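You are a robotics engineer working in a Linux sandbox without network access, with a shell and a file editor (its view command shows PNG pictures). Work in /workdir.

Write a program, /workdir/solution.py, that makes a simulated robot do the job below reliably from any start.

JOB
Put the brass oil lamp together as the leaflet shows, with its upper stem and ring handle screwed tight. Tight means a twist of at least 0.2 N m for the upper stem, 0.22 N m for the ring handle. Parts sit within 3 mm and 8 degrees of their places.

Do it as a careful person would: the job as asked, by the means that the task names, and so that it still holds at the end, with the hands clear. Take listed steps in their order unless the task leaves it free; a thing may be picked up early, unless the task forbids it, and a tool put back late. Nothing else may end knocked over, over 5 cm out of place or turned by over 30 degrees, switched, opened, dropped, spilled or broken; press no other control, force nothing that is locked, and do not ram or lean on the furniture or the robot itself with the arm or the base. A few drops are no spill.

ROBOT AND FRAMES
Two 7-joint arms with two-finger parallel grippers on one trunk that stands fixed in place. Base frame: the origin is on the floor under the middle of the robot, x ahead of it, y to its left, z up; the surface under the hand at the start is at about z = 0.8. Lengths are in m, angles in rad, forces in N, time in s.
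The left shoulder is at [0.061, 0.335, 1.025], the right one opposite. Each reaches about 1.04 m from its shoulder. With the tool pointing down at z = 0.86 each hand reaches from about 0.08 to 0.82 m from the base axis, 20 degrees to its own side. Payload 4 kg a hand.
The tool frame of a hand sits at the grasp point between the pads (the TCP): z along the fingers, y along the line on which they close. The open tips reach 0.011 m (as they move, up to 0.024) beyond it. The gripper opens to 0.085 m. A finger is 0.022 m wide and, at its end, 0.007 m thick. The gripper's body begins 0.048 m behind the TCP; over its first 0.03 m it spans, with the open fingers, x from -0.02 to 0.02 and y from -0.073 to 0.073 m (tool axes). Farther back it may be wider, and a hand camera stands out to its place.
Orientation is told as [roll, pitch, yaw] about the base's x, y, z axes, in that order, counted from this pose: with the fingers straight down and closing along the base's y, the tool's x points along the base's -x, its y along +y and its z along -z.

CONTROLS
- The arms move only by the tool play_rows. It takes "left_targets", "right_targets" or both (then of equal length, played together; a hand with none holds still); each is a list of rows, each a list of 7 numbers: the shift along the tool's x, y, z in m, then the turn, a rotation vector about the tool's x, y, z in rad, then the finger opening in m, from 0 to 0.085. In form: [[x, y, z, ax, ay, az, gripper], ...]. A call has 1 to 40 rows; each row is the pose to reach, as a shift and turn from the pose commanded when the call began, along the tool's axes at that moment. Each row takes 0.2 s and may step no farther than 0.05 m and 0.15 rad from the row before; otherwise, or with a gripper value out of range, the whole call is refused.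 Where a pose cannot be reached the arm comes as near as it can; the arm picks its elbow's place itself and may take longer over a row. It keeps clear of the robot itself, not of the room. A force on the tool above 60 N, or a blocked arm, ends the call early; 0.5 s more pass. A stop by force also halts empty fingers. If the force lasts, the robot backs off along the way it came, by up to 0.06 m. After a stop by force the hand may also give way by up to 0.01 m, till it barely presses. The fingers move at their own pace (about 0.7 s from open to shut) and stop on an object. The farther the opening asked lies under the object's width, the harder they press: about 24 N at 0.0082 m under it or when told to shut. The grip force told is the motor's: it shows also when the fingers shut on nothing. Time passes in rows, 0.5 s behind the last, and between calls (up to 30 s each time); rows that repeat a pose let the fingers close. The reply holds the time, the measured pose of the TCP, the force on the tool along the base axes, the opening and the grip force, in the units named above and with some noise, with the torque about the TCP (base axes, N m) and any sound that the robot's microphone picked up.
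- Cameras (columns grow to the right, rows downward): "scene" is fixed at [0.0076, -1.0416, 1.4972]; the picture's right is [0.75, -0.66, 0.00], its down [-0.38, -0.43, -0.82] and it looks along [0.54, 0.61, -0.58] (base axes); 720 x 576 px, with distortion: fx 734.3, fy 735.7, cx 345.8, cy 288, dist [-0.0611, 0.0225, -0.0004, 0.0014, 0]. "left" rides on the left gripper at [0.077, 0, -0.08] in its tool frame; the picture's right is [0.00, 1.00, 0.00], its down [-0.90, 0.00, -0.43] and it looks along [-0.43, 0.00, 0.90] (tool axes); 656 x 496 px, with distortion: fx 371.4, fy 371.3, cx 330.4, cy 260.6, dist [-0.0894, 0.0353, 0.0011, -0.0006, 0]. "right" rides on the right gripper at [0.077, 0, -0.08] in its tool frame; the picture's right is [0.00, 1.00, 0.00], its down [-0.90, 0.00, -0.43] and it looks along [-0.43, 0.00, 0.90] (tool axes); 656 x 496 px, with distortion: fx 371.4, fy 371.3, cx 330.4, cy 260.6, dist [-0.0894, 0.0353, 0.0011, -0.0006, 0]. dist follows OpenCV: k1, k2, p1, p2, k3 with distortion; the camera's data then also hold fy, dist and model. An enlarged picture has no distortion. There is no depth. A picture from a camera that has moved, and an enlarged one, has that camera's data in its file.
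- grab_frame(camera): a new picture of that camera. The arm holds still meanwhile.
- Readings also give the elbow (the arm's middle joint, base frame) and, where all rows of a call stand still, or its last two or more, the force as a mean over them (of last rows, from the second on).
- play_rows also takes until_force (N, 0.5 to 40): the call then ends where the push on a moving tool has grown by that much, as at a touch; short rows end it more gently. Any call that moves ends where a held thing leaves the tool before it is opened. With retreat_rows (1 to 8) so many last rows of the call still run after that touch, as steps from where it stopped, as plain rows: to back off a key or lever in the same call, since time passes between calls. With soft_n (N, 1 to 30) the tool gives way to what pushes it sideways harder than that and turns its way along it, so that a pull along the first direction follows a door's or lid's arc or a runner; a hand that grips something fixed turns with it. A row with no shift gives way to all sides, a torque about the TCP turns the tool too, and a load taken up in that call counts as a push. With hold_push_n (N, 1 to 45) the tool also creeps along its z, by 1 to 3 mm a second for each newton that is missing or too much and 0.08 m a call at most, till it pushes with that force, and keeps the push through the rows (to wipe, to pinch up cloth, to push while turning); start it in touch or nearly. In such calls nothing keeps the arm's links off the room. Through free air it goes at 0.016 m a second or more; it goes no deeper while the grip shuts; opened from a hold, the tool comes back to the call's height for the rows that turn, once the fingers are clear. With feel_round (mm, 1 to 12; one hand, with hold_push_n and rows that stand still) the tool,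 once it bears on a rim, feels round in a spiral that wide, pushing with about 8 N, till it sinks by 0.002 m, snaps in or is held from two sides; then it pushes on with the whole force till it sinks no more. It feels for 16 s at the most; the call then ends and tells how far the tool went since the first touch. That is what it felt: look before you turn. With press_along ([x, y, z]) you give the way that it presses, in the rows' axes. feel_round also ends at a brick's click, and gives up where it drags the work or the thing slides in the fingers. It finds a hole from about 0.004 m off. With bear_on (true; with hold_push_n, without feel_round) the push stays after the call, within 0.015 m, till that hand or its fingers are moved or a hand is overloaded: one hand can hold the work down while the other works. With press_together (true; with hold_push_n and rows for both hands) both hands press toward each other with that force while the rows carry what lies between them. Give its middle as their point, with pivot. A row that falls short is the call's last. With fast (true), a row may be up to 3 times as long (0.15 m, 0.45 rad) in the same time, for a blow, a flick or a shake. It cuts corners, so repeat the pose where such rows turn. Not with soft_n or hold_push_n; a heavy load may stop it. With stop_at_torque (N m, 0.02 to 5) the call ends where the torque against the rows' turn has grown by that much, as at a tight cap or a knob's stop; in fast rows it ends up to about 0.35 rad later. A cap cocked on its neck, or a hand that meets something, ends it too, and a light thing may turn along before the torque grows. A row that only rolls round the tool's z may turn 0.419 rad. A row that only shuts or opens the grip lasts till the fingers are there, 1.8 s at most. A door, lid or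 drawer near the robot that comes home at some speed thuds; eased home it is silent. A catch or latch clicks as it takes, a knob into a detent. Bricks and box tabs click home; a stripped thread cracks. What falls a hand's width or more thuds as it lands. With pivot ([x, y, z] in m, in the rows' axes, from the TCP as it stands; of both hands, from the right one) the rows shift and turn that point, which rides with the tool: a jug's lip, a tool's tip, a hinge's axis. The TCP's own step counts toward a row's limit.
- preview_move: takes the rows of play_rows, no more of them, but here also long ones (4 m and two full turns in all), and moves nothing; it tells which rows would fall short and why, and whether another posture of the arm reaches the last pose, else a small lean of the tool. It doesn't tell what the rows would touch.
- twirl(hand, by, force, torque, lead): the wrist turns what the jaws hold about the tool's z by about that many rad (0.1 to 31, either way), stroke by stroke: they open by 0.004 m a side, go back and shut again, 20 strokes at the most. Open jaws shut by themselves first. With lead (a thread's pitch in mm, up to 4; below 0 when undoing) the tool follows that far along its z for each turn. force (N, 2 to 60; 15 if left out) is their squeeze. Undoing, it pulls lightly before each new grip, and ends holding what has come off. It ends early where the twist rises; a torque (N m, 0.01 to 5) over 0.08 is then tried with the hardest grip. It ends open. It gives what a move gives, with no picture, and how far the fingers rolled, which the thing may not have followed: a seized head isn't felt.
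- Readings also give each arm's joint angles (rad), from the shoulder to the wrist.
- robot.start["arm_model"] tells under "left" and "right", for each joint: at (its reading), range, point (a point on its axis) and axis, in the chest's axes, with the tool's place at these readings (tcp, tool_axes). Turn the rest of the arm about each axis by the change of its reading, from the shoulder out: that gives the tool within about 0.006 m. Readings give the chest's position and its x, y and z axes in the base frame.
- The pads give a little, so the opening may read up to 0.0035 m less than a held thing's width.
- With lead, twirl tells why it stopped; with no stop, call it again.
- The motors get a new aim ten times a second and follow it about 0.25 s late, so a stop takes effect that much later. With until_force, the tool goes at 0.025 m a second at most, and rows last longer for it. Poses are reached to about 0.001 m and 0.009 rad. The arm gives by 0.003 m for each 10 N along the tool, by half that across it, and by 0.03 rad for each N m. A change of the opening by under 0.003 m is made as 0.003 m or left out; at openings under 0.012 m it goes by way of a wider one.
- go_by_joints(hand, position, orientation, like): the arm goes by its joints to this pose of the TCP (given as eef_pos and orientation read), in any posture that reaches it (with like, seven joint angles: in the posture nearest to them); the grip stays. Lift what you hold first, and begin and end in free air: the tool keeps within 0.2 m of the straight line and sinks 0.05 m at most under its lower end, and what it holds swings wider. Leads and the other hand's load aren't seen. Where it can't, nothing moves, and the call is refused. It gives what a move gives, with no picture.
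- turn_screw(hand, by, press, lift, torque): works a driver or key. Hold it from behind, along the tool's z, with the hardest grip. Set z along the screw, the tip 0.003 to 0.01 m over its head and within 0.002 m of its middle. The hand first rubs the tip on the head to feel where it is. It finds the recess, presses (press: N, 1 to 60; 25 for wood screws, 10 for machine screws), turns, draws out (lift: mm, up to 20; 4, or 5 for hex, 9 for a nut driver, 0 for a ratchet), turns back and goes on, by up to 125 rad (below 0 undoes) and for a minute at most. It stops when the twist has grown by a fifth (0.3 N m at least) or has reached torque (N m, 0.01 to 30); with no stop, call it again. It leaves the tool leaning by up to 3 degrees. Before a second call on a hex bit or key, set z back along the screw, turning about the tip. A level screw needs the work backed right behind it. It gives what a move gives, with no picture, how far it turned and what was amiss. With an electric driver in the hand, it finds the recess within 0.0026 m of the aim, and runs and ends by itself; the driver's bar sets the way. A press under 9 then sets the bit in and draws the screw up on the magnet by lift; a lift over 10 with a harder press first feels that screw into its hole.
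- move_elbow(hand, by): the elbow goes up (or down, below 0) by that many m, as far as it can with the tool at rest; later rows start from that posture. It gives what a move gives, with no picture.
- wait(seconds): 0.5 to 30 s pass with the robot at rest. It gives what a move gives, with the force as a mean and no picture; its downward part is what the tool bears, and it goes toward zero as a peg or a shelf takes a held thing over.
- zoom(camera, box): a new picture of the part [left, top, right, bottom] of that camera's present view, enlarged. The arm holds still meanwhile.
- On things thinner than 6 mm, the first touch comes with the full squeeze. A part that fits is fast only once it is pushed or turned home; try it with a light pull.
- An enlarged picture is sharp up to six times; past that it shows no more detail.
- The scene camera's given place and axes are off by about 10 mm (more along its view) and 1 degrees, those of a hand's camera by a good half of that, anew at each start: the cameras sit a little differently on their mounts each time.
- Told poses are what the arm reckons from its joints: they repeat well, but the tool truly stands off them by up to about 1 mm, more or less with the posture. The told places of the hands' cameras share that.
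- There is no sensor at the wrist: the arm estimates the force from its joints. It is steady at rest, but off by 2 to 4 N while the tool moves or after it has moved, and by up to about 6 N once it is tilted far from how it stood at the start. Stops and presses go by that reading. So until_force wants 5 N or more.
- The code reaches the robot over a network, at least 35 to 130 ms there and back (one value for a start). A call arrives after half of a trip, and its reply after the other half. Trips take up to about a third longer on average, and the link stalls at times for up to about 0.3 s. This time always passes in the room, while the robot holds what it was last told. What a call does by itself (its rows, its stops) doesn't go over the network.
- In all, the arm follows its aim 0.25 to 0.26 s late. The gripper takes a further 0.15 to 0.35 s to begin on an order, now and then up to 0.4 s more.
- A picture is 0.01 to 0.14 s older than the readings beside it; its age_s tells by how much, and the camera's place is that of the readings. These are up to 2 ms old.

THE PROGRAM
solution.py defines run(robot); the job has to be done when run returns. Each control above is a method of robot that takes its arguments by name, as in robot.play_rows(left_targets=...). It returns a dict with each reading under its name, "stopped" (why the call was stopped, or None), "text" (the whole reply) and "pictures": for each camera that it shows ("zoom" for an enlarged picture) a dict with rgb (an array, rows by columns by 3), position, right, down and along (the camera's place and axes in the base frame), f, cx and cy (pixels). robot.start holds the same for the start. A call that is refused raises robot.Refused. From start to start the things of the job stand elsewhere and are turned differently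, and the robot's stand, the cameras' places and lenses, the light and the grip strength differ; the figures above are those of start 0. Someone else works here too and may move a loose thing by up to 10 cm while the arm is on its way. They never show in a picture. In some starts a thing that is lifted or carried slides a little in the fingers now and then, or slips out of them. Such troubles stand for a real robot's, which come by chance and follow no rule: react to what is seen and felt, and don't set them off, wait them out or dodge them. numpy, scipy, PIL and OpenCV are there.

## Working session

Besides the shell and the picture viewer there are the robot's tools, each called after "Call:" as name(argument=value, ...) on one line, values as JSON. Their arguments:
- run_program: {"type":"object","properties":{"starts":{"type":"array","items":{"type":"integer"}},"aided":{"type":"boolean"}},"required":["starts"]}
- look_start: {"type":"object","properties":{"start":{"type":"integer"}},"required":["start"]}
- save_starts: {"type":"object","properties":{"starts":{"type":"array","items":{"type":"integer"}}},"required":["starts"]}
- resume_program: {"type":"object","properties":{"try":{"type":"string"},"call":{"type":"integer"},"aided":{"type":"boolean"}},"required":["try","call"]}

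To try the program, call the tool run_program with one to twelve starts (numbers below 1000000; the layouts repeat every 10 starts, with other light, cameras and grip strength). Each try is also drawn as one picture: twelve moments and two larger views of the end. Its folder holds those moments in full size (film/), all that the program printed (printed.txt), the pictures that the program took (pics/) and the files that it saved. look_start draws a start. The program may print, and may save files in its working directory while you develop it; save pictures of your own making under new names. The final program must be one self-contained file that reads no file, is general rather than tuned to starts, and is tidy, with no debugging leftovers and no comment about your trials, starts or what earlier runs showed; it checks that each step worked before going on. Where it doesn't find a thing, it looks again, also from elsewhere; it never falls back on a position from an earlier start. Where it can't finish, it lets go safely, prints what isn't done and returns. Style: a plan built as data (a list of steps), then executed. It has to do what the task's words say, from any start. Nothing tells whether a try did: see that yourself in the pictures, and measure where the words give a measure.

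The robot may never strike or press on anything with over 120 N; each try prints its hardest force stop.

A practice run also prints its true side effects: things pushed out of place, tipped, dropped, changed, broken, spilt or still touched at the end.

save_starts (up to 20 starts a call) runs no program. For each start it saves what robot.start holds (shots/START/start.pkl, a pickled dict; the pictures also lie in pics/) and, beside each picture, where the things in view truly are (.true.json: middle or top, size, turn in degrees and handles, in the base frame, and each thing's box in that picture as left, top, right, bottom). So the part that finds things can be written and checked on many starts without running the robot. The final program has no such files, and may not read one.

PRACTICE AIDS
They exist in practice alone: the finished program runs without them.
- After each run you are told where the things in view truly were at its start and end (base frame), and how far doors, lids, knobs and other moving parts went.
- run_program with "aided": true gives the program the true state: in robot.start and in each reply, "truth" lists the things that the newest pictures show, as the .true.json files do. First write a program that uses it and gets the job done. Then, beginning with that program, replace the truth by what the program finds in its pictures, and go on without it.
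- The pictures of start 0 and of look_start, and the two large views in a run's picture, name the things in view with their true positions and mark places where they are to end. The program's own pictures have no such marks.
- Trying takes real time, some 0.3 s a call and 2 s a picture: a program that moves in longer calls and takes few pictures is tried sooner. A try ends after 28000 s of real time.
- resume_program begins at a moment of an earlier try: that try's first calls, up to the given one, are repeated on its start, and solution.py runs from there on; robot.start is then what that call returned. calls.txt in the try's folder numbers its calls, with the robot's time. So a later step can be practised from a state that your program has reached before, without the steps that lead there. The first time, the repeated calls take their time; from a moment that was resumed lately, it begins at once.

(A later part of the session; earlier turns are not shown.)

View /workdir/tmp/o.png

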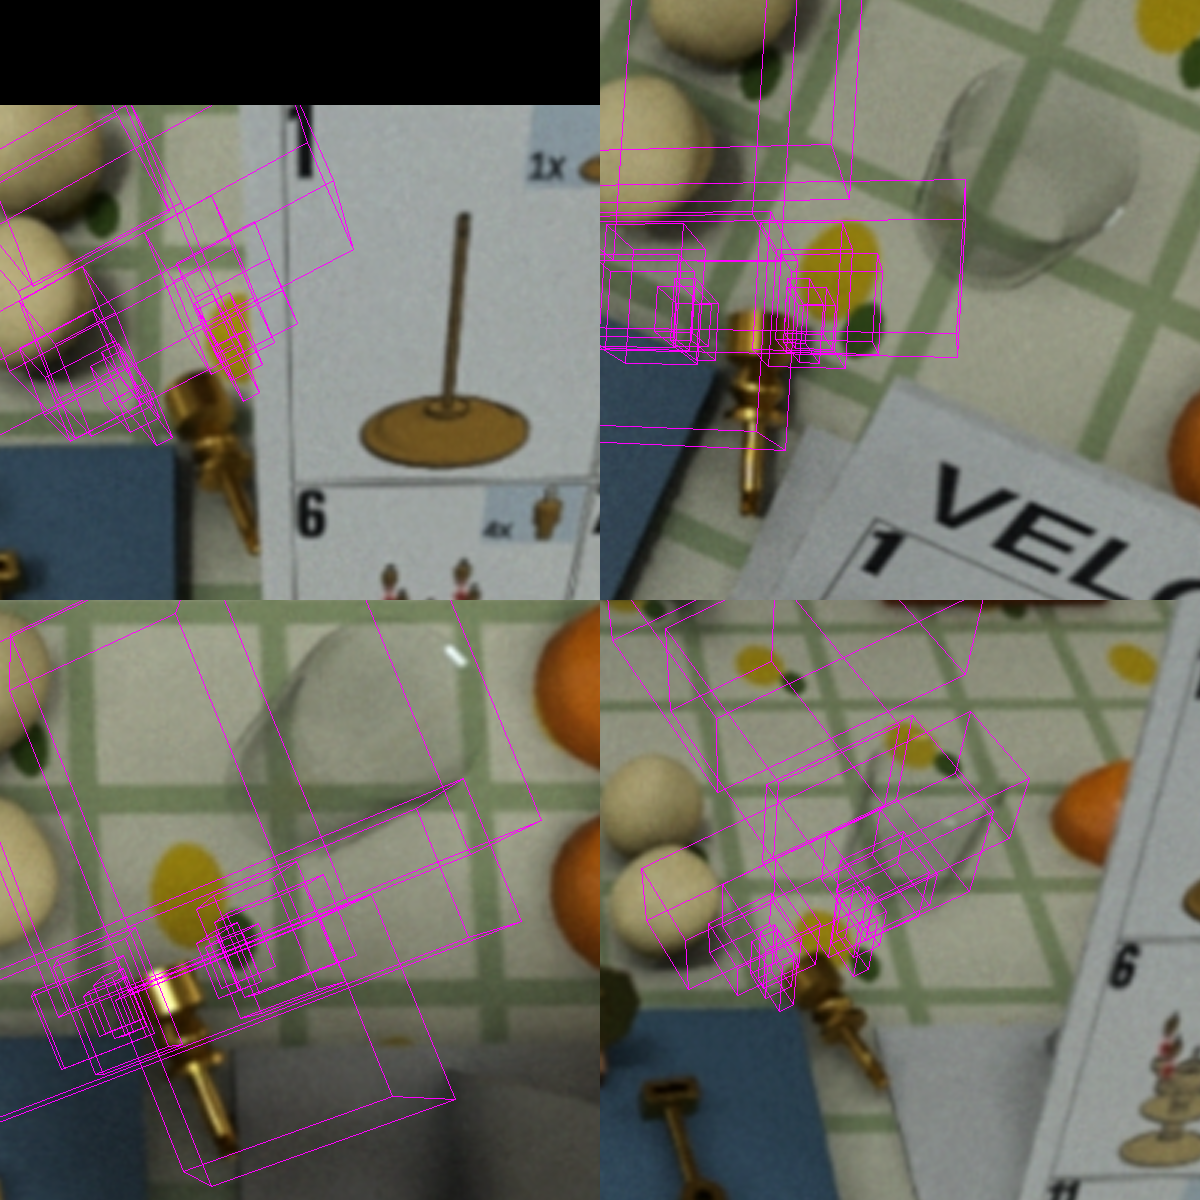

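```bash
cd /workdir && wc -l src/*.py && cat src/p_steps.py src/q_run.py
```

```text
    93 src/a_math.py
    78 src/b_shapes.py
   183 src/c_parts.py
    62 src/d_view.py
   153 src/e_fit.py
    97 src/f_chain.py
   149 src/g_arm.py
   219 src/h_bench.py
   230 src/i_survey.py
   232 src/j_find.py
   235 src/k_grasp.py
    78 src/l_moves.py
   145 src/m_look.py
   406 src/n_handle.py
    61 src/o_place.py
   225 src/p_steps.py
    66 src/q_run.py
    92 src/x_dev.py
  2804 total


# ---------------------------------------------------------------- the steps

BAR_LEAD = 4 * DEG  # tightening the ring handle draws the bar round by about this much


def best_transfer(bench, arms, thing, holds, goals, best=None):
    """The best way for either arm to take a thing to one of these goals, if it is better than the one given."""
    for arm in sorted(arms.values(), key=lambda arm: -SIDE[arm.hand] * thing.middle[1]):
        best = plan_transfer(bench, arm, thing, holds, goals, best.cost - 0.3 if best else np.inf) or best
    note("plan", thing.kind.name, len(holds.turns), len(goals), describe(best))  # dev
    return best


def put_away(bench, arm):
    """Puts down what an arm holds: where it came from or at a free place."""
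    for goal in itertools.chain([Goal(arm.origin[None], 0.035)], table_goals(bench, arm.load)):
        stance = stance_with_load(bench, arm, goal)
        if stance:
            return set_down(bench, arm, stance)
    raise Trouble(f"there is no place to put down the {arm.load.kind.name}")


def set_aside(bench, arms, thing):
    """Moves a thing to a free place, as upright as one grip can get it, and looks how it lies; tells whether there was a way."""
    goals = list(table_goals(bench, thing))
    transfer = best_transfer(bench, arms, thing, grasps(thing.kind, rough=True), goals)
    if not transfer or transfer.place.part[2, 2] < 0.9:
        transfer = best_transfer(bench, arms, thing, pinches(thing), goals, transfer)
    if transfer:
        pick(bench, transfer)
        set_down(bench, transfer.arm, transfer.place)
        find_again(bench, arms, thing)
    return bool(transfer)


def take(bench, arms, kind, goal):
    """Gets a part into a hand that can put it at a goal; gives that arm and its stance.

    Where no grip serves, the part is first laid down more handily, or its neighbours are moved away.
    """
    for arm in (arm for arm in arms.values() if arm.load):
        stance = arm.load.kind is kind and stance_with_load(bench, arm, goal)
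        if stance:
            return arm, stance
        put_away(bench, arm)
    for _ in range(4):
        things = sorted((thing for thing in bench.loose if thing.kind is kind), key=lambda thing: -thing.middle[2])
        if not things:
            raise Trouble(f"the {kind.name} is not to be seen")
        for thing in things:
            transfer = best_transfer(bench, arms, thing, grasps(kind), [goal])
            if transfer:
                pick(bench, transfer)
                return transfer.arm, transfer.place
        away = {other: reach_of(other, things[0].middle) for other in bench.loose if other.kind not in (kind, FOOT, SHADE)}
        neighbours = sorted((other for other in away if away[other] < 0.09), key=away.get)
        if not any(set_aside(bench, arms, thing) for thing in things + neighbours):
            break
    raise Trouble(f"there is no way to bring the {kind.name} to its place")


def stand(bench, arms, step):
    """Stands the foot where a hand can come straight down on the finished lamp."""
    foot = bench.part(FOOT)
    bench.spot = lamp_spot(bench, arms)
    note("spot", bench.spot / MM, foot.T[:3, 3] / MM, bench.edge)  # dev
    for arm in arms.values():
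        choose_rest(bench, arm, bench.spot)
    for thing in bench.loose:
        if thing is not foot and reach_of(thing, bench.spot) < FOOT_ROOM and not set_aside(bench, arms, thing):
            raise Trouble(f"the {thing.kind.name} cannot be moved out of the foot's way")
    if np.linalg.norm(foot.T[:3, 3] - bench.spot) > 5 * MM:
        set_down(bench, *take(bench, arms, FOOT, Goal(shifted(YAWS, bench.spot), 0.035)))
    foot.T = pose(p=foot.T[:3, 3])
    check_seats(bench, arms, [foot])
    return foot


def seats(bench, step):
    """The poses in which a step's part may end."""
    host = bench.part(step.host)
    turns = look_alikes(SHADE) if step.kind is SHADE else YAWS
    if step.kind is BAR:
        turns = spin(heading(bench.part(FONT).T) + BAR_LEAD - heading(host.T)) @ look_alikes(FONT)
    return host.T @ shifted(turns, np.array(step.seat) * MM)


def nearest_seat(bench, step, T):
    poses = seats(bench, step)
    return poses[np.argmax((poses[:, :3, :3] * T[:3, :3]).sum((1, 2)))]


def insert(bench, arm, stance, step):
    """Takes aim with the part that is held over its seat and slides it in; where it meets the rim, it aims a little aside."""
    thing, depth, misses = arm.load, step.depth * MM, 0
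    for _ in range(8):
        mouth = nearest_seat(bench, step, stance.part)[:3, 3] + depth * UP
        arm.line(showing_pose(bench, arm, mouth))
        change = sight(bench, arm, bench.part(step.host), mouth)
        if change is None:
            break
        if departure(stance.part, thing, stance.tool @ arm.hold) > 5 * MM:
            raise Trouble(f"the {thing.kind.name} has slid in the fingers")
        if change < 2.5 * MM:
            aside = 0.8 * MM * np.sqrt(misses) * rot(2.4 * misses * UP) @ EX
            if slide_in(arm, stance, shifted(nearest_seat(bench, step, stance.part), aside) @ inv(arm.hold), depth, step.short * MM):
                return
            withdraw(arm)
            misses += 1
    put_away(bench, arm)
    raise Trouble(f"the {thing.kind.name} could not be brought into its seat")


def slot_reach(bench, arms, bars):
    """For each pose of the bar, a cost for how awkwardly the arm on the shades' side gets to its two slots."""
    arm = arms["left" if sum(thing.T[1, 3] for thing in bench.things if thing.kind is SHADE) > 0 else "right"]
    tools = tool_pose([[(x, 0, 0.095)] for x in (SLOT_RADIUS, -SLOT_RADIUS)], np.array([90, -90]) * DEG, 30 * DEG)
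    costs = arm.chain.postures((bars[:, None, None] @ tools).reshape(-1, 4, 4))[1].reshape(len(bars), 2, -1).min(2)
    note("slots", arm.hand, costs.ravel(), [heading(T) / DEG for T in bars])  # dev
    return 2 * np.minimum(costs, 3).sum(1)


def mount(bench, arms, step):
    """Slides a part over its rod or into its socket and lets it settle."""
    poses = seats(bench, step)
    later = slot_reach(bench, arms, poses) if step.kind is BAR else 0.0
    arm, stance = take(bench, arms, step.kind, Goal(poses, (step.depth + 14) * MM, lambda tools: poor_sight(tools) + later))
    thing = arm.load
    carry(bench, arm, stance)
    with contextlib.suppress(Slip):
        insert(bench, arm, stance, step)
    thing.T, thing.host, thing.lost = nearest_seat(bench, step, stance.part), bench.part(step.host), False
    let_go(arm)
    bench.done[step] = thing
    check_seats(bench, arms, [thing])
    return thing


def winding_stance(bench, arms, thing, thread):
    """The arm that best comes straight down on a threaded part while the other braces the lamp, and its stance."""
    hold, goal, options = pose(TOOL_DOWN, thread.height * MM * UP), Goal(thing.T @ look_alikes(thing.kind), 0.0), []
    for arm in arms.values():
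        stance = Stances(bench, arm, thing, goal, hold[None], [thread.span * MM]).best(0)
        if stance:
            brace = bracing(bench, arm.other, thread.brace, stance.tool)
            note("screw", arm.hand, stance.cost, stance.q_back, "brace", brace and brace.cost)  # dev
            options.append((stance.cost + (0.5 * brace.cost if brace else 4), arm, stance))
    if not options:
        raise Trouble(f"no hand can come down on the {thing.kind.name}")
    return min(options, key=lambda option: option[0])[1:]


def screw(bench, arms, step):
    """Screws a part that stands on its thread tight; the bar under the ring handle is kept in line meanwhile."""
    thing, thread = bench.part(step.kind), step.thread
    arm, stance = winding_stance(bench, arms, thing, thread)
    reach_round(bench, arm, thing, stance, [arm, arm.other], 2 * MM)
    start, seat = arm.T, apply(thing.host.T, np.array(step.seat) * MM)
    winder = Winder(arm, thing, thread, seat)
    if hold_still(bench, arm.other, thread.brace) and thing.kind is RING:
        winder.ease()
        line_up_bar(bench, arm.other)
    try:
        tight = winder.wind_home()
    finally:
        turned = spin(heading(arm.T @ inv(start)) if thing.kind.turns else 0.0)
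        thing.T = shifted(pose(thing.T[:3, :3]) @ turned, seat + PITCH * max(winder.turns_left, 0) * UP)
    withdraw(arm.other)
    withdraw(arm)
    if not tight:
        raise Trouble(f"the {thing.kind.name} does not get tight")
    check_seats(bench, arms, [thing])
    if thing.kind is RING and abs(bar_skew(bench)) > 7 * DEG:
        raise Trouble("the bar is out of line")
    thing.kind is RING and note("skew", bar_skew(bench) / DEG)  # dev
    return thing


def finish(bench, arms, step):
    """Takes the hands away and checks the parts that nothing holds down."""
    for arm in arms.values():
        get_ready(bench, arm)
    check_seats(bench, arms, [thing for thing in bench.things if thing.kind in (WICK, BAR, RING, SHADE)])


@dataclass(eq=False)
class Step:
    """One thing to do. Lengths are in mm.

    seat: where the part ends in its host's frame; depth: how far it slides to get there; short: how high over it the fingers open.
    """
    action: callable
    kind: Kind = None
    host: Kind = None
    seat: tuple = None
    depth: float = 0.0
    short: float = 2.0
    thread: Thread = None

    def __str__(self):
        return self.action.__name__ + (f" the {self.kind.name}" if self.kind else "")


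BY_A_CUP = Brace(FONT, [((58, 0, 29), 18, side) for side in range(-40, 41, 10)])
BY_A_SLOT = Brace(BAR, [((58, 0, 8), 24.4, 0), ((58, 12, 8), 10.6, 90), ((58, -12, 8), 10.6, -90)])

PLAN = [
    Step(stand, FOOT),
    Step(mount, BALUSTER, FOOT, (0, 0, 28), 144),
    Step(mount, PAN, FOOT, (0, 0, 66), 106),
    Step(mount, BEAD, FOOT, (0, 0, 82), 90),
    Step(mount, FONT, FOOT, (0, 0, 100), 72),
    *[Step(mount, WICK, FONT, (x, y, 27.6), 12.4) for x, y in ((58, 0), (-58, 0), (0, 58), (0, -58))],
    Step(mount, LID, FOOT, (0, 0, 140), 32),
    Step(mount, STEM, FOOT, (0, 0, 165), 7, short=-1),
    Step(screw, STEM, seat=(0, 0, 160), thread=Thread(26, 26, 32, 0.4, least_twist=0.2, most_twist=0.42, brace=BY_A_CUP)),
    Step(mount, BAR, STEM, (0, 0, 40), 36),
    Step(mount, COLLAR, STEM, (0, 0, 54.2), 21.8),
    Step(mount, RING, STEM, (0, 0, 71.5), 4.5, short=-2.5),
    Step(screw, RING, seat=(0, 0, 66.2), thread=Thread(6.4, 36, 50, 0.08, least_twist=0.22, most_twist=0.38, brace=BY_A_SLOT)),
    *[Step(mount, SHADE, BAR, (x, 0, 3.2), 12.8) for x in (58, -58)],
    Step(finish),
]


# ---------------------------------------------------------------- carrying out the plan

ATTEMPTS = 7


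def get_bearings(bench, arms, step):
    """Frees the hands from tight places, and looks for the parts that have gone astray or that a step needs."""
    for arm in arms.values():
        withdraw(arm)
    lost = bench.drop_lost()
    if lost or step.kind in bench.missing:
        search(bench, arms, lost)


def next_step(bench):
    return next((step for step in PLAN if step not in bench.done), None)


def carry_out(bench, arms):
    """Does the steps in their order; after a setback it goes back to the first one that is not done."""
    setbacks = dict.fromkeys(PLAN, 0)
    while step := next_step(bench):
        try:
            get_bearings(bench, arms, step)
            step = next_step(bench)
            bench.done[step] = step.action(bench, arms, step)
            bench.tried.clear()
            checkpoint("s%d" % PLAN.index(step), (bench, arms))  # dev
        except Trouble as trouble:
            print(f"Setback ({step}): {trouble}")
            note("SETBACK", step, trouble), checkpoint("trouble", (bench, arms))  # dev
            setbacks[step] += 1
            if setbacks[step] == ATTEMPTS:
                raise


def give_up(bench, arms):
    """Puts down what the hands hold and takes them away."""
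    for arm in arms.values():
        with contextlib.suppress(Trouble):
            withdraw(arm)
        for unload in (put_away, put_straight_down):
            with contextlib.suppress(Trouble):
                if arm.load:
                    unload(bench, arm)
        with contextlib.suppress(Trouble):
            if arm.rest is not None:
                make_way(bench, arm)


def run(robot):
    robot = Recorder(robot)  # dev
    bench, readings = Bench(), dict(robot.start)
    arms = {hand: Arm(robot, hand, readings) for hand in HANDS}
    arms["left"].other, arms["right"].other = arms["right"], arms["left"]
    readings.pop("pictures")  # dev
    try:
        survey(bench, arms)
        checkpoint("survey", (bench, arms))  # dev
        carry_out(bench, arms)
        print("The lamp is together.")
    except Trouble as trouble:
        give_up(bench, arms)
        print(f"Gave up: {trouble}. Not done: {'; '.join(str(step) for step in PLAN if step not in bench.done)}.")
```

```bash
cd /workdir && cat src/c_parts.py src/h_bench.py
```

```text
# ---------------------------------------------------------------- the lamp's parts, in mm, each standing upright

@dataclass(eq=False)
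class Kind:
    """A sort of part.

    grips: (width, heading of the closing line in degrees, lowest and highest place that the pads touch).
    turns: how many turns about its axis look alike, 0 for a round part.
    brass: the heights between which it always shows brass.
    rough_grips: further grips, good enough to shift it but not to mount it.
    """
    name: str
    shape: Shape
    grips: list
    turns: int = 0
    flips: bool = False
    count: int = 1
    brass: tuple = (0, 200)
    rough_grips: tuple = ()

    @property
    def height(self):
        return self.shape.high[2]


def font_lofts():
    lofts = [lathe([(4.3, 0), (14.7, 0), (24.4, 6), (27.5, 15.6), (26.5, 24), (25.1, 40), (21.8, 40), (21.8, 6),
                    (7, 6), (7, 34), (4.3, 34)])]
    for quarter in spin(np.arange(4) * np.pi / 2):
        lofts += [apply(quarter, loft) for loft in (
            tube((24, 0, 14.9), (42.5, 0, 13.2), 4.7), tube((42.5, 0, 13.2), (55.5, 0, 21), 4.7),
            lathe([(0, 21), (5.7, 21), (9, 25.2), (9, 40), (5.2, 40), (5.2, 29), (0, 29)], 20,
                  pose(p=CUP_RADIUS * EX)))]
    return lofts


def bar_lofts():
    lofts = [lathe([(4.3, 0), (10, 0), (10, 14.2), (4.3, 14.2)])]
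    for x in (SLOT_RADIUS / MM, -SLOT_RADIUS / MM):
        lofts += [prism(oblong(21.9, 2.8, np.sign(x) * 30.9), 3, 9.2),
                  prism(oblong(5.3, 12.2, x), 0.6, 16, pocket=(oblong(2.35, 8.4, x), 3))]
    return lofts


def ring_lofts():
    around = np.arange(16) * np.pi / 8
    return [lathe([(4.4, 0), (10.9, 0), (10.9, 11.8), (5.9, 18), (0, 18), (0, 10), (4.4, 10)], 24),
            lathe(np.c_[16 + 3.25 * np.cos(around), 3.25 * np.sin(around)], 32, pose(rot(EX * np.pi / 2), UP * 34.9 * MM))]


def shade_lofts():
    half = [(7.6, 12.1), (23.8, 28.3), (26.7, 49.9), (19.9, 65.5)]
    on_edge = pose(np.array([[0.0, 0, 1], [1, 0, 0], [0, 1, 0]]))
    return [prism(half + [(0, 72.5)] + [(-y, z) for y, z in half[::-1]], -0.95, 0.95, on_edge),
            prism(oblong(7.5, 6.05, 0, 6.05), -1.95, 1.95, on_edge)]


CUP_RADIUS, SLOT_RADIUS = 58 * MM, 58 * MM

FOOT = Kind("lamp foot", Shape(lathe(
    [(0, 0), (64.6, 0), (64.8, 3.8), (64.1, 6.2), (52, 13.1), (23, 20), (15.7, 23.7), (16.1, 26.1), (16.3, 27.7),
     (3.6, 27.7), (3.6, 171), (3, 172), (0, 172)], 48)), [(7.8, 0, 125, 145)])
BALUSTER = Kind("baluster", Shape(lathe(
    [(4.4, 0), (13.8, 0), (14, 3.9), (8.9, 7), (14.4, 14), (14.8, 17.6), (8.9, 31), (12.8, 33.8), (13, 38),
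     (4.4, 38)])), [(32.5, 0, 13, 19)])
PAN = Kind("drip pan", Shape(lathe(
    [(4.4, 0), (30, 0), (53.7, 7.6), (54.1, 8.3), (52.8, 8.1), (30, 2), (12.1, 2), (12.1, 15.8), (4.4, 15.8)], 48)),
    [(24.2, 0, 7, 16)])
BEAD = Kind("brass bead", Shape(lathe([(4.4, 0), (9, 0), (13.2, 5), (13.2, 13), (9, 18), (4.4, 18)])),
            [(27, 0, 6, 12)], flips=True)
FONT = Kind("oil font", Shape(*font_lofts()), [(55.4, 45, 15, 24)], turns=4)
WICK = Kind("wick holder", Shape(lathe(
    [(0, 0), (2.7, 0), (4.55, 2), (4.55, 12), (7.75, 12), (7.75, 25.6), (3.3, 28.3), (3.3, 34), (2, 36.5), (0, 36.5)], 24)),
    [(15.8, 0, 13, 25)], count=4, brass=(0, 28))
LID = Kind("font lid", Shape(lathe([(4.4, 0), (25.8, 0), (26, 2.8), (20.2, 7.7), (10, 10), (10, 20), (4.4, 20)])),
           [(20, 0, 12, 20)])
STEM = Kind("upper stem", Shape(lathe(
    [(4, 0), (12.9, 0), (12.9, 16.1), (6.8, 20), (10.5, 27.7), (6.8, 34.2), (11.9, 37), (11.9, 40), (3.75, 40),
     (3.75, 75), (3, 76), (0, 76), (0, 12), (4, 12)], 24)), [(26.2, 0, 7, 16), (7.6, 0, 48, 62)])
BAR = Kind("shade bar", Shape(*bar_lofts()), [(20, 90, 3, 13)], turns=2)
COLLAR = Kind("fluted collar", Shape(
    lathe([(4.8, 1.6), (9.4, 1.6), (14.4, 4.8), (14.4, 11.2), (13.7, 12), (4.8, 12)], 32, flutes=(8, 0.128)),
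    lathe([(4.4, 1), (5.4, 0), (8.9, 0), (8.9, 1.6), (4.4, 1.6)])), [(27, 22.5, 5.5, 11.5), (29, 0, 5.5, 11.5)], turns=8)
RING = Kind("ring handle", Shape(*ring_lofts()), [(22, 90, 3, 11), (22, 0, 2, 10), (6.4, 90, 46, 53)], turns=2,
            rough_grips=((38.5, 0, 34, 36),))
SHADE = Kind("lamp shade", Shape(*shade_lofts()), [(2, 0, 50, 62)], turns=2, count=2, brass=(13, 74))
KINDS = (FOOT, FONT, PAN, BAR, SHADE, LID, STEM, RING, BALUSTER, BEAD, COLLAR, WICK)


@dataclass(eq=False)
class Thing:
    """One part: its pose, the part that bears it once mounted, whether it has gone astray, and the turns that it was screwed."""
    kind: Kind
    T: np.ndarray
    host: "Thing" = None
    lost: bool = False
    wound: float = 0.0

    @property
    def body(self):
        return self.kind.shape, self.T

    @property
    def middle(self):
        return apply(self.T, self.kind.shape.middle)

    @property
    def corners(self):
        return apply(self.T, self.kind.shape.vertices)


# ---------------------------------------------------------------- the gripper, in its tool frame

CAMERA = pose(rot(rotvec(np.array([[0, -0.9026, -0.4305], [1, 0, 0], [0, -0.4305, 0.9026]]))), (0.077, 0.0, -0.081))
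WIDE_OPEN = 0.085


def fingertip(gap):
    """How far beyond the TCP the fingers reach."""
    return np.sqrt(0.05706 ** 2 - (0.0375 - (WIDE_OPEN - gap) / 2) ** 2) - 0.032


def gripper_boxes(gap):
    """Lower and upper corners of boxes that hold the half of the hand at positive y."""
    tip, y = fingertip(gap) / MM, gap / 2 / MM
    boxes = [((-11, y, tip - 38), (11, y + 7.5, tip)),
             ((-8, y, tip - 38), (8, y + 13.5, tip - 12)),
             ((-14, y + 1, tip - 58), (14, y + 32, tip - 36)),
             ((-20, min(y + 1, 7 + y / 3), -48), (20, y + 22, tip - 42)),
             ((-21, -75, -82), (21, 75, -47)),
             ((-54, -30, -122), (0, 30, -78)),
             ((0, -25, -120), (97, 25, -77)),
             ((0, -50, -165), (93, 50, -130)),
             ((-46, -46, -330), (46, 46, -82))]
    return np.moveaxis(np.array(boxes, np.float32), 1, 0) * MM


@functools.cache
def finger_shape(gap_mm, boxes=3):
    """The fingers, or with more of the boxes the whole hand."""
    low, high = gripper_boxes(gap_mm * MM)[:, :boxes] / MM
    return Shape(*[prism(oblong((b[0] - a[0]) / 2 + 1.5, (b[1] - a[1]) / 2 + 0.7, 0, side * (a[1] + b[1]) / 2), a[2], b[2] + 1.5)
                   for a, b in zip(low, high) for side in (1, -1)])


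def open_pads():
    """The two pads of the open hand, with their rounded ends."""
    around = np.linspace(0, np.pi / 2, 6)
    corner = np.c_[5.55 + 5.25 * np.cos(around), 5.35 + 5.25 * np.sin(around)]
    outline = np.r_[[(10.8, -26.9)], corner, corner[::-1] * (-1, 1), [(-10.8, -26.9)]]
    return Shape(*[prism(outline, y, y + 6.75, pose(rot(EX * np.pi / 2))) for y in (42.8, -49.55)])


def fingers_in(view):
    """The fingers that stand in a hand camera's own picture."""
    return [(finger_shape(round(view.gap / MM)), view.tool)]


def hand_room(tools, gap, points, most=30 * MM):
    """For each tool pose, how far the hand stays from the nearest of these points; below zero if it is inside."""
    low, high = gripper_boxes(gap)
    room = np.full(len(tools), most)
    points = points.astype(np.float32)
    for first in range(0, len(tools), 40):
        T = tools[first:first + 40].astype(np.float32)
        local = (points - T[:, None, :3, 3]) @ T[:, :3, :3]
        local[..., 1] = np.abs(local[..., 1])
        k, n = np.nonzero(((local > low.min(0) - most) & (local < high.max(0) + most)).all(-1))
        out = np.maximum(low - local[k, n, None], local[k, n, None] - high)
        distance = np.sqrt((np.maximum(out, 0) ** 2).sum(-1)) + np.minimum(out.max(-1), 0)
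        np.minimum.at(room, first + k, distance.min(-1, initial=most))
    return room


@functools.lru_cache(64)
def hand_corners(gap):
    """Corners and edge middles of the hand's boxes."""
    low, high = gripper_boxes(gap)
    mix = np.array(list(itertools.product((0, 1), (0, 1), (0, 0.5, 1))))
    half = (low[:, None] + (high - low)[:, None] * mix).reshape(-1, 3)
    return np.concatenate([half, half * (1, -1, 1)])


# ---------------------------------------------------------------- what stands on the table, and ways round it

MAT_THICKNESS = 14 * MM
SHADE_BLOCK = Shape(prism(oblong(8, 13.5), 0, 13))
FIELD_ORIGIN, FIELD_SIZE = np.array([0.36, -0.64]), np.array([0.70, 1.28])


class Bench:
    """The table with its mats, the lamp's parts and everything else that is in the way."""

    def __init__(self):
        self.table, self.edge = 0.8, (0.0, 0.0)
        self.mats, self.blocks, self.things = [], [], []
        self.clutter, self.spot, self.done, self.tried = np.empty((0, 3)), None, {}, []

    def part(self, kind):
        return next(thing for thing in self.things if thing.kind is kind)

    @property
    def loose(self):
        return [thing for thing in self.things if thing not in self.done.values()]

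    @property
    def missing(self):
        """The sorts of part whose place is not known, once for each piece."""
        return [kind for kind in KINDS for _ in range(kind.count - sum(thing.kind is kind for thing in self.things))]

    def add(self, thing):
        """Notes a part, and the block that holds it if it is a standing shade."""
        self.things.append(thing)
        T = pose(spin(heading(thing.T))[:3, :3], (*thing.T[:2, 3], self.table + MAT_THICKNESS))
        known = any(np.linalg.norm((block - T)[:2, 3]) < 0.01 for _, block in self.blocks)
        if thing.kind is SHADE and thing.T[2, 2] > 0.95 and not known:
            self.blocks.append((SHADE_BLOCK, T))

    def move(self, part, T):
        """Notes where a part stands; those that it bears go with it."""
        for thing in self.things:
            if thing.host is part:
                self.move(thing, T @ inv(part.T) @ thing.T)
        part.T = T

    def slide_lamp(self, by):
        foot = self.part(FOOT)
        self.move(foot, shifted(foot.T, by * (1, 1, 0)))

    def drop_lost(self):
        """Strikes off the parts that have gone astray and the steps done with them; gives those parts."""
        lost = [thing for thing in self.things if thing.lost]
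        self.things = [thing for thing in self.things if not thing.lost]
        self.done = {step: thing for step, thing in self.done.items() if thing not in lost}
        return lost

    def ground(self, points, border=3 * MM):
        """The height of the table or mat under these points."""
        unseen = (np.abs(points[..., 1]) > FIELD_SIZE[1] / 2) | (points[..., 0] > FIELD_ORIGIN[0] + FIELD_SIZE[0] - 0.05)
        height = self.table + np.where(points[..., 0] > np.polyval(self.edge, points[..., 1]) - 0.02, 0.33 * unseen, -0.15)
        for shape, T in self.mats:
            over = (np.abs(apply(inv(T), points)[..., :2]) < shape.high[:2] + border).all(-1)
            height[over] = self.table + MAT_THICKNESS
        return height

    def bodies(self, without=()):
        return self.mats + self.blocks + [thing.body for thing in self.things if thing not in without]

    def cloud(self, without=(), cell=3 * MM):
        bodies = self.bodies(without)[len(self.mats):]
        y = np.arange(-0.6, 0.6, 0.01)
        edges = [np.c_[np.polyval(self.edge, y) - 0.01, y, self.table + 0 * y]]
        edges += [apply(T, shape.edge_at[shape.edge_at[:, 2] > 0.013][::2]) for shape, T in self.mats]
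        return np.concatenate([self.clutter, *edges] + [apply(T, shape.cloud(cell)) for shape, T in bodies])

    def above_ground(self, tools, points):
        """For each tool pose, how high the lowest of these points of the tool stands."""
        at = points @ np.swapaxes(tools[:, :3, :3], 1, 2) + tools[:, None, :3, 3]
        return (at[..., 2] - self.ground(at)).min(1)


class Space:
    """The free space round one arm, as the bench stands now."""
    MARGIN = 22 * MM

    def __init__(self, bench, arm):
        self.bench, self.arm = bench, arm
        self.points = np.concatenate([bench.cloud([arm.load], 6 * MM), self.of_arm(arm.other, arm.other.q)])
        self.tree = cKDTree(self.points)
        self.load = apply(arm.hold, arm.load.kind.shape.cloud(8 * MM)) if arm.load else np.empty((0, 3))
        self.gap = max(arm.gap, arm.grip)
        self.headroom = max((kind.height for kind in bench.missing), default=0.0)

    @staticmethod
    def of_arm(arm, q, spare=0.0):
        """Points round an arm and its hand, with room to spare."""
        shell = unit([d for d in itertools.product((-1, 0, 1), repeat=3) if any(d)])
        links = arm.chain.spine(q[None])[0][:, None] + (0.075 + spare) * shell
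        hand = apply(arm.chain.forward(q[None])[0][0], hand_corners(WIDE_OPEN))[::3, None] + (0.035 + spare) * shell[::2]
        return thin_out(np.concatenate([links.reshape(-1, 3), hand.reshape(-1, 3)]), 0.015)

    def distance(self, points, most):
        return np.minimum(self.tree.query(points, distance_upper_bound=most)[0], most).min(-1, initial=most)

    def rooms(self, q):
        """How far hand, load and arm stay from the things and from the ground, in rows with a column for each posture."""
        tools, spine = self.arm.chain.forward(q)[0], self.arm.chain.spine(q)
        load = self.load @ np.swapaxes(tools[:, :3, :3], 1, 2) + tools[:, None, :3, 3]
        return np.array([hand_room(tools, self.gap, self.points), self.distance(load, 0.03),
                         self.bench.above_ground(tools, np.r_[hand_corners(self.gap), self.load]) - self.headroom,
                         self.distance(spine, 0.1) - 0.06, (spine[..., 2] - self.bench.ground(spine)).min(1) - 0.06])

    def room(self, q):
        return self.rooms(q).min(0)

    def raised(self, q):
        """Postures with the tool drawn back or lifted from where it is at q, and drawn in as far as the reach asks."""
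        chain = self.arm.chain
        T = chain.forward(q[None])[0][0]
        inward = unit((apply(chain.chest, chain.shoulder) - T[:3, 3]) * (1, 1, 0))
        rises = self.bench.table + np.array([0.12, 0.2, 0.3, 0.4]) - T[2, 3]
        for shift in [-0.06 * T[:3, 2], 0.04 * UP, *np.outer(rises[rises > 0.05], UP)]:
            for back in (0.0, 0.04, 0.09, 0.16):
                path = chain.follow(q, between(T, shifted(T, shift + back * inward), 0.06))
                if path is not None and np.isfinite(chain.strain(path[-1])):
                    yield path[-1]
                    break

    def scattered(self, start, goal, count=6000):
        """Postures strewn ever wider round the straight way from start to goal, clear of the trunk and over the table."""
        chain, chance = self.arm.chain, np.random.default_rng(len(self.arm.trail))
        q = start + (goal - start) * chance.random((count, 1)) + chance.normal(0, np.linspace(0.3, 0.8, count)[:, None], (count, 7))
        tools, _, joints = chain.forward(q)
        within = (np.abs(tools[:, :3, 3] - (0.6, 0.25 * chain.side, self.bench.table + 0.35)) < (0.28, 0.35, 0.25)).all(1)
        return q[np.isfinite(chain.strain(q)) & within & (joints[:, 5, 0] > 0.25) & (joints[:, 3, 1] * chain.side > 0.2)][:400]

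    def route(self, start, goal):
        """Postures from start to goal between which the joints may go evenly, or None."""
        chain = self.arm.chain
        ends = chain.forward(np.array([start, goal]))[0][:, :3, 3]
        rooms = self.rooms(np.array([start, goal]))[:, None]
        at_ends = np.minimum(rooms, np.maximum(rooms.min(0), 8 * MM)) - 3 * MM
        widening = 0.1 + 0.3 * ramp(at_ends, 0, -20 * MM)

        def advance(a, b):
            """The last posture with room round it on the way from a to b; near the ends less room will do."""
            q = np.linspace(a, b, 3 + int(np.abs(b - a) @ (30, 30, 25, 25, 14, 14, 5)))
            away = np.linalg.norm(chain.forward(q)[0][:, None, :3, 3] - ends, axis=-1)
            needed = np.minimum((at_ends + widening * away).min(2), self.MARGIN)
            for first in range(1, len(q), 12):
                tight = (self.rooms(q[first:first + 12]) < needed[:, first:first + 12]).any(0)
                if tight.any():
                    return q[max(first + tight.argmax() - 2, 0)]
            return b

        def grow(tree, target):
            way = min(tree, key=lambda way: effort(way[-1], target))
            tree.append([*way, advance(way[-1], target)])
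            return tree[-1]

        def shortened(way):
            far = next(k for k in range(len(way) - 1, 0, -1) if k == 1 or advance(way[0], way[k]) is way[k])
            return [way[0], *(shortened(way[far:]) if far < len(way) - 1 else way[-1:])]

        if advance(start, goal) is goal:
            return [start, goal]
        trees = [[[end]] + [[end, q] for q in self.raised(end) if advance(end, q) is q] for end in (start, goal)]
        for out, home in sorted(itertools.product(*trees), key=lambda pair: way_length(pair[0] + pair[1][::-1]))[1:]:
            if advance(out[-1], home[-1]) is home[-1]:
                return out + home[::-1]
        for target in (*self.raised((start + goal) / 2), *self.arm.trail[:-7:-1], *self.scattered(start, goal)):
            for side in (0, 1):
                grown = grow(trees[side], target)
                met = grow(trees[1 - side], grown[-1])
                if met[-1] is grown[-1]:
                    return shortened((grown + met[-2::-1])[::1 - 2 * side])
        return None


def way_length(postures):
    return sum(effort(a, b) + 0.3 for a, b in zip(postures, postures[1:]))


def effort(a, b):
    """A measure of the way between postures."""
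    return np.linalg.norm((b - a) * (1, 1, 1, 1, 0.7, 0.7, 0.5), axis=-1)


def go_evenly(arm, goal):
    """Takes the arm towards a posture with all joints moving evenly; tells whether it has kept to that way."""
    start = arm.q
    arm.trail.append(start)
    pieces = int(np.ceil(np.abs(goal - start) @ (1, 1, 1, 1, 0.6, 0.6, 0.2) / 2.5))
    for q in np.linspace(start, goal, pieces + 1)[1:]:
        hop(arm, q)
        if effort(arm.q, q) > 0.4:
            note("strayed", arm.q - q)  # dev
            return False
    return True


def hop(arm, q):
    """Goes to a posture by rows if they lead there as well, else by the joints."""
    tools = arm.chain.forward(np.linspace(arm.q, q, 3 + int(10 * np.abs(q - arm.q).sum())))[0]
    tools = shifted(tools, arm.T[:3, 3] - tools[0, :3, 3])
    by_rows = arm.chain.follow(arm.q, tools[1::3]) if np.abs(q - arm.q).max() < 0.9 else None
    if by_rows is None or np.abs(by_rows[-1] - q).max() > 0.2:
        with contextlib.suppress(Refusal):
            return arm.swing_to(q)
    arm.rows(spaced(tools))


def spaced(tools, step=0.03, turn=0.11):
    """Poses along a path, as far apart as a row may go."""
    D = inv(tools[:-1]) @ tools[1:]
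    length = np.maximum(np.linalg.norm(D[:, :3, 3], axis=1) / step, np.linalg.norm(rotvec(D[:, :3, :3]), axis=1) / turn)
    total = np.r_[0, np.cumsum(length + 1e-6)]
    at = np.linspace(0, total[-1], int(total[-1]) + 2)[1:]
    return pose(Slerp(total, Rotation.from_matrix(tools[:, :3, :3]))(at).as_matrix(),
                np.stack([np.interp(at, total, tools[:, k, 3]) for k in range(3)], 1))
```

```bash
cd /workdir && cat src/k_grasp.py
```

```text
# ---------------------------------------------------------------- ways to hold a part

PAD_HALF, PAD_LENGTH = 11 * MM, 37 * MM


@dataclass
class Holds:
    """Tool poses in a part's frame with the widths held and how poor each is; any of turns may be applied to them."""
    poses: np.ndarray
    widths: np.ndarray
    costs: np.ndarray
    turns: np.ndarray

    def __getitem__(self, some):
        return Holds(self.poses[some], self.widths[some], self.costs[some], self.turns)

    def fitting(self, kind):
        """Those with which nothing but the pads comes near the part, the best first."""
        fits, openings = np.zeros(len(self.poses), bool), np.ceil(self.widths / MM) * MM + 3 * MM
        for opening in np.unique(openings):
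            fits[openings == opening] = hand_room(self.poses[openings == opening], opening, kind.shape.cloud(2.5 * MM), 2 * MM) > 1 * MM
        return self[fits][np.argsort(self.costs[fits])]


def look_alikes(kind, steps=24):
    """The turns of a sort of part that make no difference to a grip."""
    count = kind.turns or steps
    turns = spin(np.arange(count) * 2 * np.pi / count)
    return np.r_[turns, turns @ pose(np.diag([1.0, -1.0, -1.0]), UP * kind.height)] if kind.flips else turns


def as_resting(thing):
    """The look-alike of a thing's pose that comes nearest to one of its sort's resting rotations."""
    poses = thing.T @ look_alikes(thing.kind, 360)
    return poses[(poses[:, 2, :3] @ np.array(resting(thing.kind))[:, 2].T).max(1).argmax()]


@functools.cache
def grasps(kind, rough=False):
    """The holds by a sort of part's listed grips, from all sides."""
    rows, offsets = [], MM * np.array(list(itertools.product((-8, -5, -2.5, 0, 2.5, 5, 8), (2, 3.5, 5.5, 8, 13))))
    for (width, closing, low, high), pitch in itertools.product([*kind.grips, *kind.rough_grips * rough], range(-120, 181, 5)):
        tip, spots = fingertip(width * MM), np.outer(np.linspace(low, high, 5) * MM, UP)
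        middle = pose(rot(UP * (closing - 90) * DEG) @ TOOL_DOWN @ rot(pitch * DEG * EY), spots[2])
        for across, depth in offsets[pitch % 2::2]:
            G = middle @ pose(p=(across, 0, depth - tip))
            x, _, z = apply(inv(G), spots).T
            touch = ramp(np.minimum(PAD_HALF - np.abs(x), tip - z), 0, 4.5 * MM).mean()
            if touch > 0.35:
                cost = 2.5 * (1 - touch) + 10 * abs(across) + 0.25 * min(abs(pitch - 44) * DEG, 1.5)
                rows.append((G, width * MM, cost))
    return Holds(*map(np.array, zip(*rows)), look_alikes(kind)).fitting(kind)


def pinches(thing, batches=12, count=1000):
    """Holds from above for a thing as it lies, wherever the two pads meet it squarely; good enough to shift it."""
    chance, T, shape = np.random.default_rng(0), as_resting(thing), thing.kind.shape
    points, found = shape.cloud(max(1.5 * MM, shape.radius / 20)).astype(np.float32), []
    for _ in range(batches):
        yaw, tilt, across, depth = chance.uniform((0, -50 * DEG, -9 * MM, 2 * MM), (2 * np.pi, 70 * DEG, 9 * MM, 12 * MM), (count, 4)).T
        lean = rot(np.outer(chance.normal(0, 7 * DEG, count), EX))
        tips = inv(T) @ tool_pose(apply(T, chance.choice(points, count)), yaw, tilt) @ pose(lean, np.c_[across, 0 * yaw, depth])
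        x, y, z = np.moveaxis((points - tips[:, None, :3, 3].astype(np.float32)) @ tips[:, :3, :3].astype(np.float32), 2, 0)
        margin = np.minimum(PAD_HALF - np.abs(x), np.minimum(-z, PAD_LENGTH + z))
        ends, margins, centres = [], [], []
        for side in (y, -y):
            ends.append(np.where(margin > 0, side, -1).max(1))
            touched = (margin > 0) & (side > ends[-1][:, None] - 0.3 * MM)
            margins.append(np.where(touched, margin, 0).max(1))
            centres.append(np.c_[(x * touched).sum(1), (z * touched).sum(1)] / np.maximum(touched.sum(1), 1)[:, None])
        widths, margins = sum(ends), np.minimum(*margins)
        skew = np.linalg.norm(centres[0] - centres[1], axis=1) / np.maximum(widths, 5 * MM)
        good = (margins > 2 * MM) & (skew < 0.25) & (widths > 3.5 * MM) & (widths < WIDE_OPEN - 6 * MM)
        shift = np.c_[0 * yaw, (ends[0] - ends[1]) / 2, -fingertip(np.clip(widths, 0, WIDE_OPEN))]
        found.append([part[good] for part in (tips @ pose(p=shift), widths, 1.5 + 4 * skew + 2 * ramp(margins, 6 * MM, 2 * MM))])
    return Holds(*map(np.concatenate, zip(*found)), np.eye(4)[None]).fitting(thing.kind)


# ---------------------------------------------------------------- choosing how to take a part and put it down

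BACK_OFF = np.array([8, 18, 30, 45]) * MM
OVER_GROUND, BESIDE_THINGS = 0.8 * MM, 1.5 * MM


@dataclass
class Goal:
    """Poses at which a part is held, how far it goes straight up from them, and a cost for the tool's poses there."""
    poses: np.ndarray
    rise: float
    cost: callable = lambda tools: 0.0


@dataclass
class Stance:
    """How the hand stands at a part: it comes or goes open by way of back, and laden by way of above."""
    cost: float
    tool: np.ndarray
    part: np.ndarray
    opening: float
    back: np.ndarray
    above: np.ndarray
    q_back: np.ndarray
    q_above: np.ndarray


class Stances:
    """All the ways in which one arm can hold a part at a goal."""

    def __init__(self, bench, arm, thing, goal, holds, widths):
        self.bench, self.arm, self.kind, poses = bench, arm, thing.kind, goal.poses
        self.poses, self.rise, self.widths = poses, goal.rise, widths
        self.tools = poses @ holds[:, None]
        middles = (poses @ pose(p=thing.kind.shape.middle))[:, :3, 3]
        lowest = np.array([(tools[:, 2, :3] @ self.corners(n).T).min(1) + tools[:, 2, 3] for n, tools in enumerate(self.tools)])
        free = lowest > bench.ground(middles, -0.015) + OVER_GROUND
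        _, first, group = np.unique(np.c_[holds[:, :3, :3].reshape(-1, 9), widths].round(3) + 0.0, True, True, axis=0)
        reach = np.full((len(first), len(poses)), np.inf)
        np.minimum.at(reach, group.ravel(), np.where(free, 0, np.inf))
        for some in np.array_split(np.argwhere(reach == 0), 1 + reach.size // 2000):
            reach[tuple(some.T)] = self.reaches(self.tools[first[some[:, 0]], some[:, 1]])[1].min(1) if len(some) else 0
        self.rough = np.where(free, reach[group.ravel()] + goal.cost(self.tools), np.inf)
        self.bound = self.rough.min(1)
        points = np.concatenate([bench.cloud([thing]), Space.of_arm(arm.other, arm.other.rest, Space.MARGIN)])
        away = cKDTree(middles).query(points)[0]
        self.points = np.r_[points[away < 0.08], thin_out(points[(away >= 0.08) & (away < 0.45)], 8 * MM)]
        self.tree = cKDTree(self.points)
        self.found = {}

    def corners(self, n):
        return hand_corners(round(self.widths[n] + 2 * MM, 3))

    def reaches(self, tools):
        """Postures for tool poses with their costs; those that the arm has failed to get to cost more."""
        q, low = self.arm.chain.postures(tools)
        high = self.arm.chain.postures(shifted(tools, UP * self.rise))[1]
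        shunned = sum(2 * ramp(effort(q, other), 1.0, 0.3) for other in self.arm.shunned)
        across = 3 * ramp(SIDE[self.arm.hand] * tools[:, 1:2, 3], -0.15, -0.35)
        return q, (low + high) / 2 + 0.08 * effort(q, self.arm.q) + across + shunned

    def best(self, n):
        """The best stance with the n-th hold, or None."""
        if n not in self.found:
            self.found[n] = self.search(n)
        return self.found[n]

    def search(self, n):
        options = np.argsort(self.rough[n])[:min(40, np.isfinite(self.rough[n]).sum())]
        clear = self.bench.above_ground(self.tools[n, options], self.corners(n))
        options, clear = options[clear > OVER_GROUND], clear[clear > OVER_GROUND]
        room = hand_room(self.tools[n, options], self.widths[n] + 6 * MM, self.points, 10 * MM)
        costs = np.where(room > BESIDE_THINGS, self.rough[n, options] + ramp(clear, 5 * MM, OVER_GROUND) ** 2, np.inf)
        bounds, best = costs + self.cramped(room), None
        for k in np.argsort(bounds)[:4]:
            if bounds[k] < (best.cost if best else np.inf):
                stance = self.checked(n, options[k], costs[k])
                best = stance if stance and (not best or stance.cost < best.cost) else best
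        return best

    @staticmethod
    def cramped(room):
        return ramp(room, 10 * MM, BESIDE_THINGS) ** 2

    def follow(self, q, tools):
        """The postures along these tool poses if they are easy and free, else None."""
        chain = self.arm.chain
        path = chain.follow(q, tools)
        if path is None or np.isinf(chain.strain(path)).any():
            return None
        return path if self.tree.query(chain.spine(path), distance_upper_bound=0.08)[0].min() > 0.07 else None

    def checked(self, n, k, base_cost):
        tool, width = self.tools[n, k], self.widths[n]
        above = shifted(tool, np.outer(np.linspace(0, self.rise, 2 + int(self.rise / 0.015)), UP))
        laden = hand_room(above, width, self.points, 10 * MM).min()
        (q,), (costs,) = self.reaches(tool[None])
        paths = (self.follow(start, above[[0, len(above) // 2, -1]]) for start in q[np.argsort(costs)[:min(3, np.isfinite(costs).sum())]])
        rising = next((path for path in paths if path is not None), None) if laden > BESIDE_THINGS else None
        if rising is None:
            return None
        own, best = apply(self.poses[k], self.kind.shape.cloud(3 * MM)), None
        ways = [(-tool[:3, 2], 0.0), (UP, 0.1)]
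        ways += [(tool[:3, 0], 0.5), (-tool[:3, 0], 0.5)] if self.rise == 0 else []
        for spare, (way, extra) in itertools.product((18 * MM, 11 * MM, 6 * MM), ways):
            cost = base_cost + extra + 0.7 * ramp(spare, 18 * MM, 6 * MM) ** 2
            if best and cost + self.cramped(laden) >= best.cost:
                continue
            opening, back = min(width + spare, WIDE_OPEN), shifted(tool, np.outer(np.r_[0, BACK_OFF], way))
            room = min(hand_room(back, opening, self.points, 10 * MM).min(), hand_room(back[1:], opening, own, 3 * MM).min() * 4,
                       self.bench.above_ground(back, hand_corners(opening)).min() * 10, laden)
            cost += self.cramped(room)
            leaving = self.follow(rising[0], back[-1:]) if room > BESIDE_THINGS and not (best and cost >= best.cost) else None
            if leaving is not None:
                best = Stance(cost, tool, self.poses[k], opening, back[-1], above[-1], leaving[-1], rising[-1])
        return best


@dataclass
class Transfer:
    cost: float
    arm: Arm
    thing: Thing
    hold: np.ndarray
    width: float
    pick: Stance
    place: Stance


def plan_transfer(bench, arm, thing, holds, goals, beat=np.inf):
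    """The best way for one arm to take a thing by one of these holds to one of these goals, or None."""
    T = as_resting(thing)
    lever = np.cross(T[2, :3], thing.kind.shape.cloud(3 * MM).mean(0) - (holds.poses @ pose(p=0.012 * UP))[:, :3, 3])
    costs = holds.costs + np.linalg.norm(lever, axis=1) / 0.05 * (abs(T[2, 2]) < 0.8 or len(holds.turns) == 1)
    tried = sum((holds.poses[:, :3, :3] * hold[:3, :3]).sum((1, 2)) > 1 + 2 * np.cos(30 * DEG)
                for kind, hand, hold in bench.tried if kind is thing.kind and hand == arm.hand)
    costs = costs + 0.6 * tried ** 2
    picks, best = Stances(bench, arm, thing, Goal(T @ holds.turns, 0.035), holds.poses, holds.widths), None
    for goal in goals:
        some = [n for n in np.nonzero(costs + picks.bound < beat)[0] if picks.found.get(n, True)]
        if not some:
            break
        places = Stances(bench, arm, thing, goal, holds.poses[some], holds.widths[some])
        bound = (costs + picks.bound)[some] + places.bound
        for m in np.argsort(bound):
            if bound[m] >= beat:
                break
            n = some[m]
            pick = picks.best(n)
            place = pick and costs[n] + pick.cost + places.bound[m] < beat and places.best(m)
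            cost = costs[n] + pick.cost + place.cost + 0.15 * max(effort(pick.q_above, place.q_above) - 1.5, 0) if place else np.inf
            if cost < beat:
                best = Transfer(cost, arm, thing, holds.poses[n], holds.widths[n], pick, place)
                beat = 0.9 * best.cost - 0.1
    return best
```

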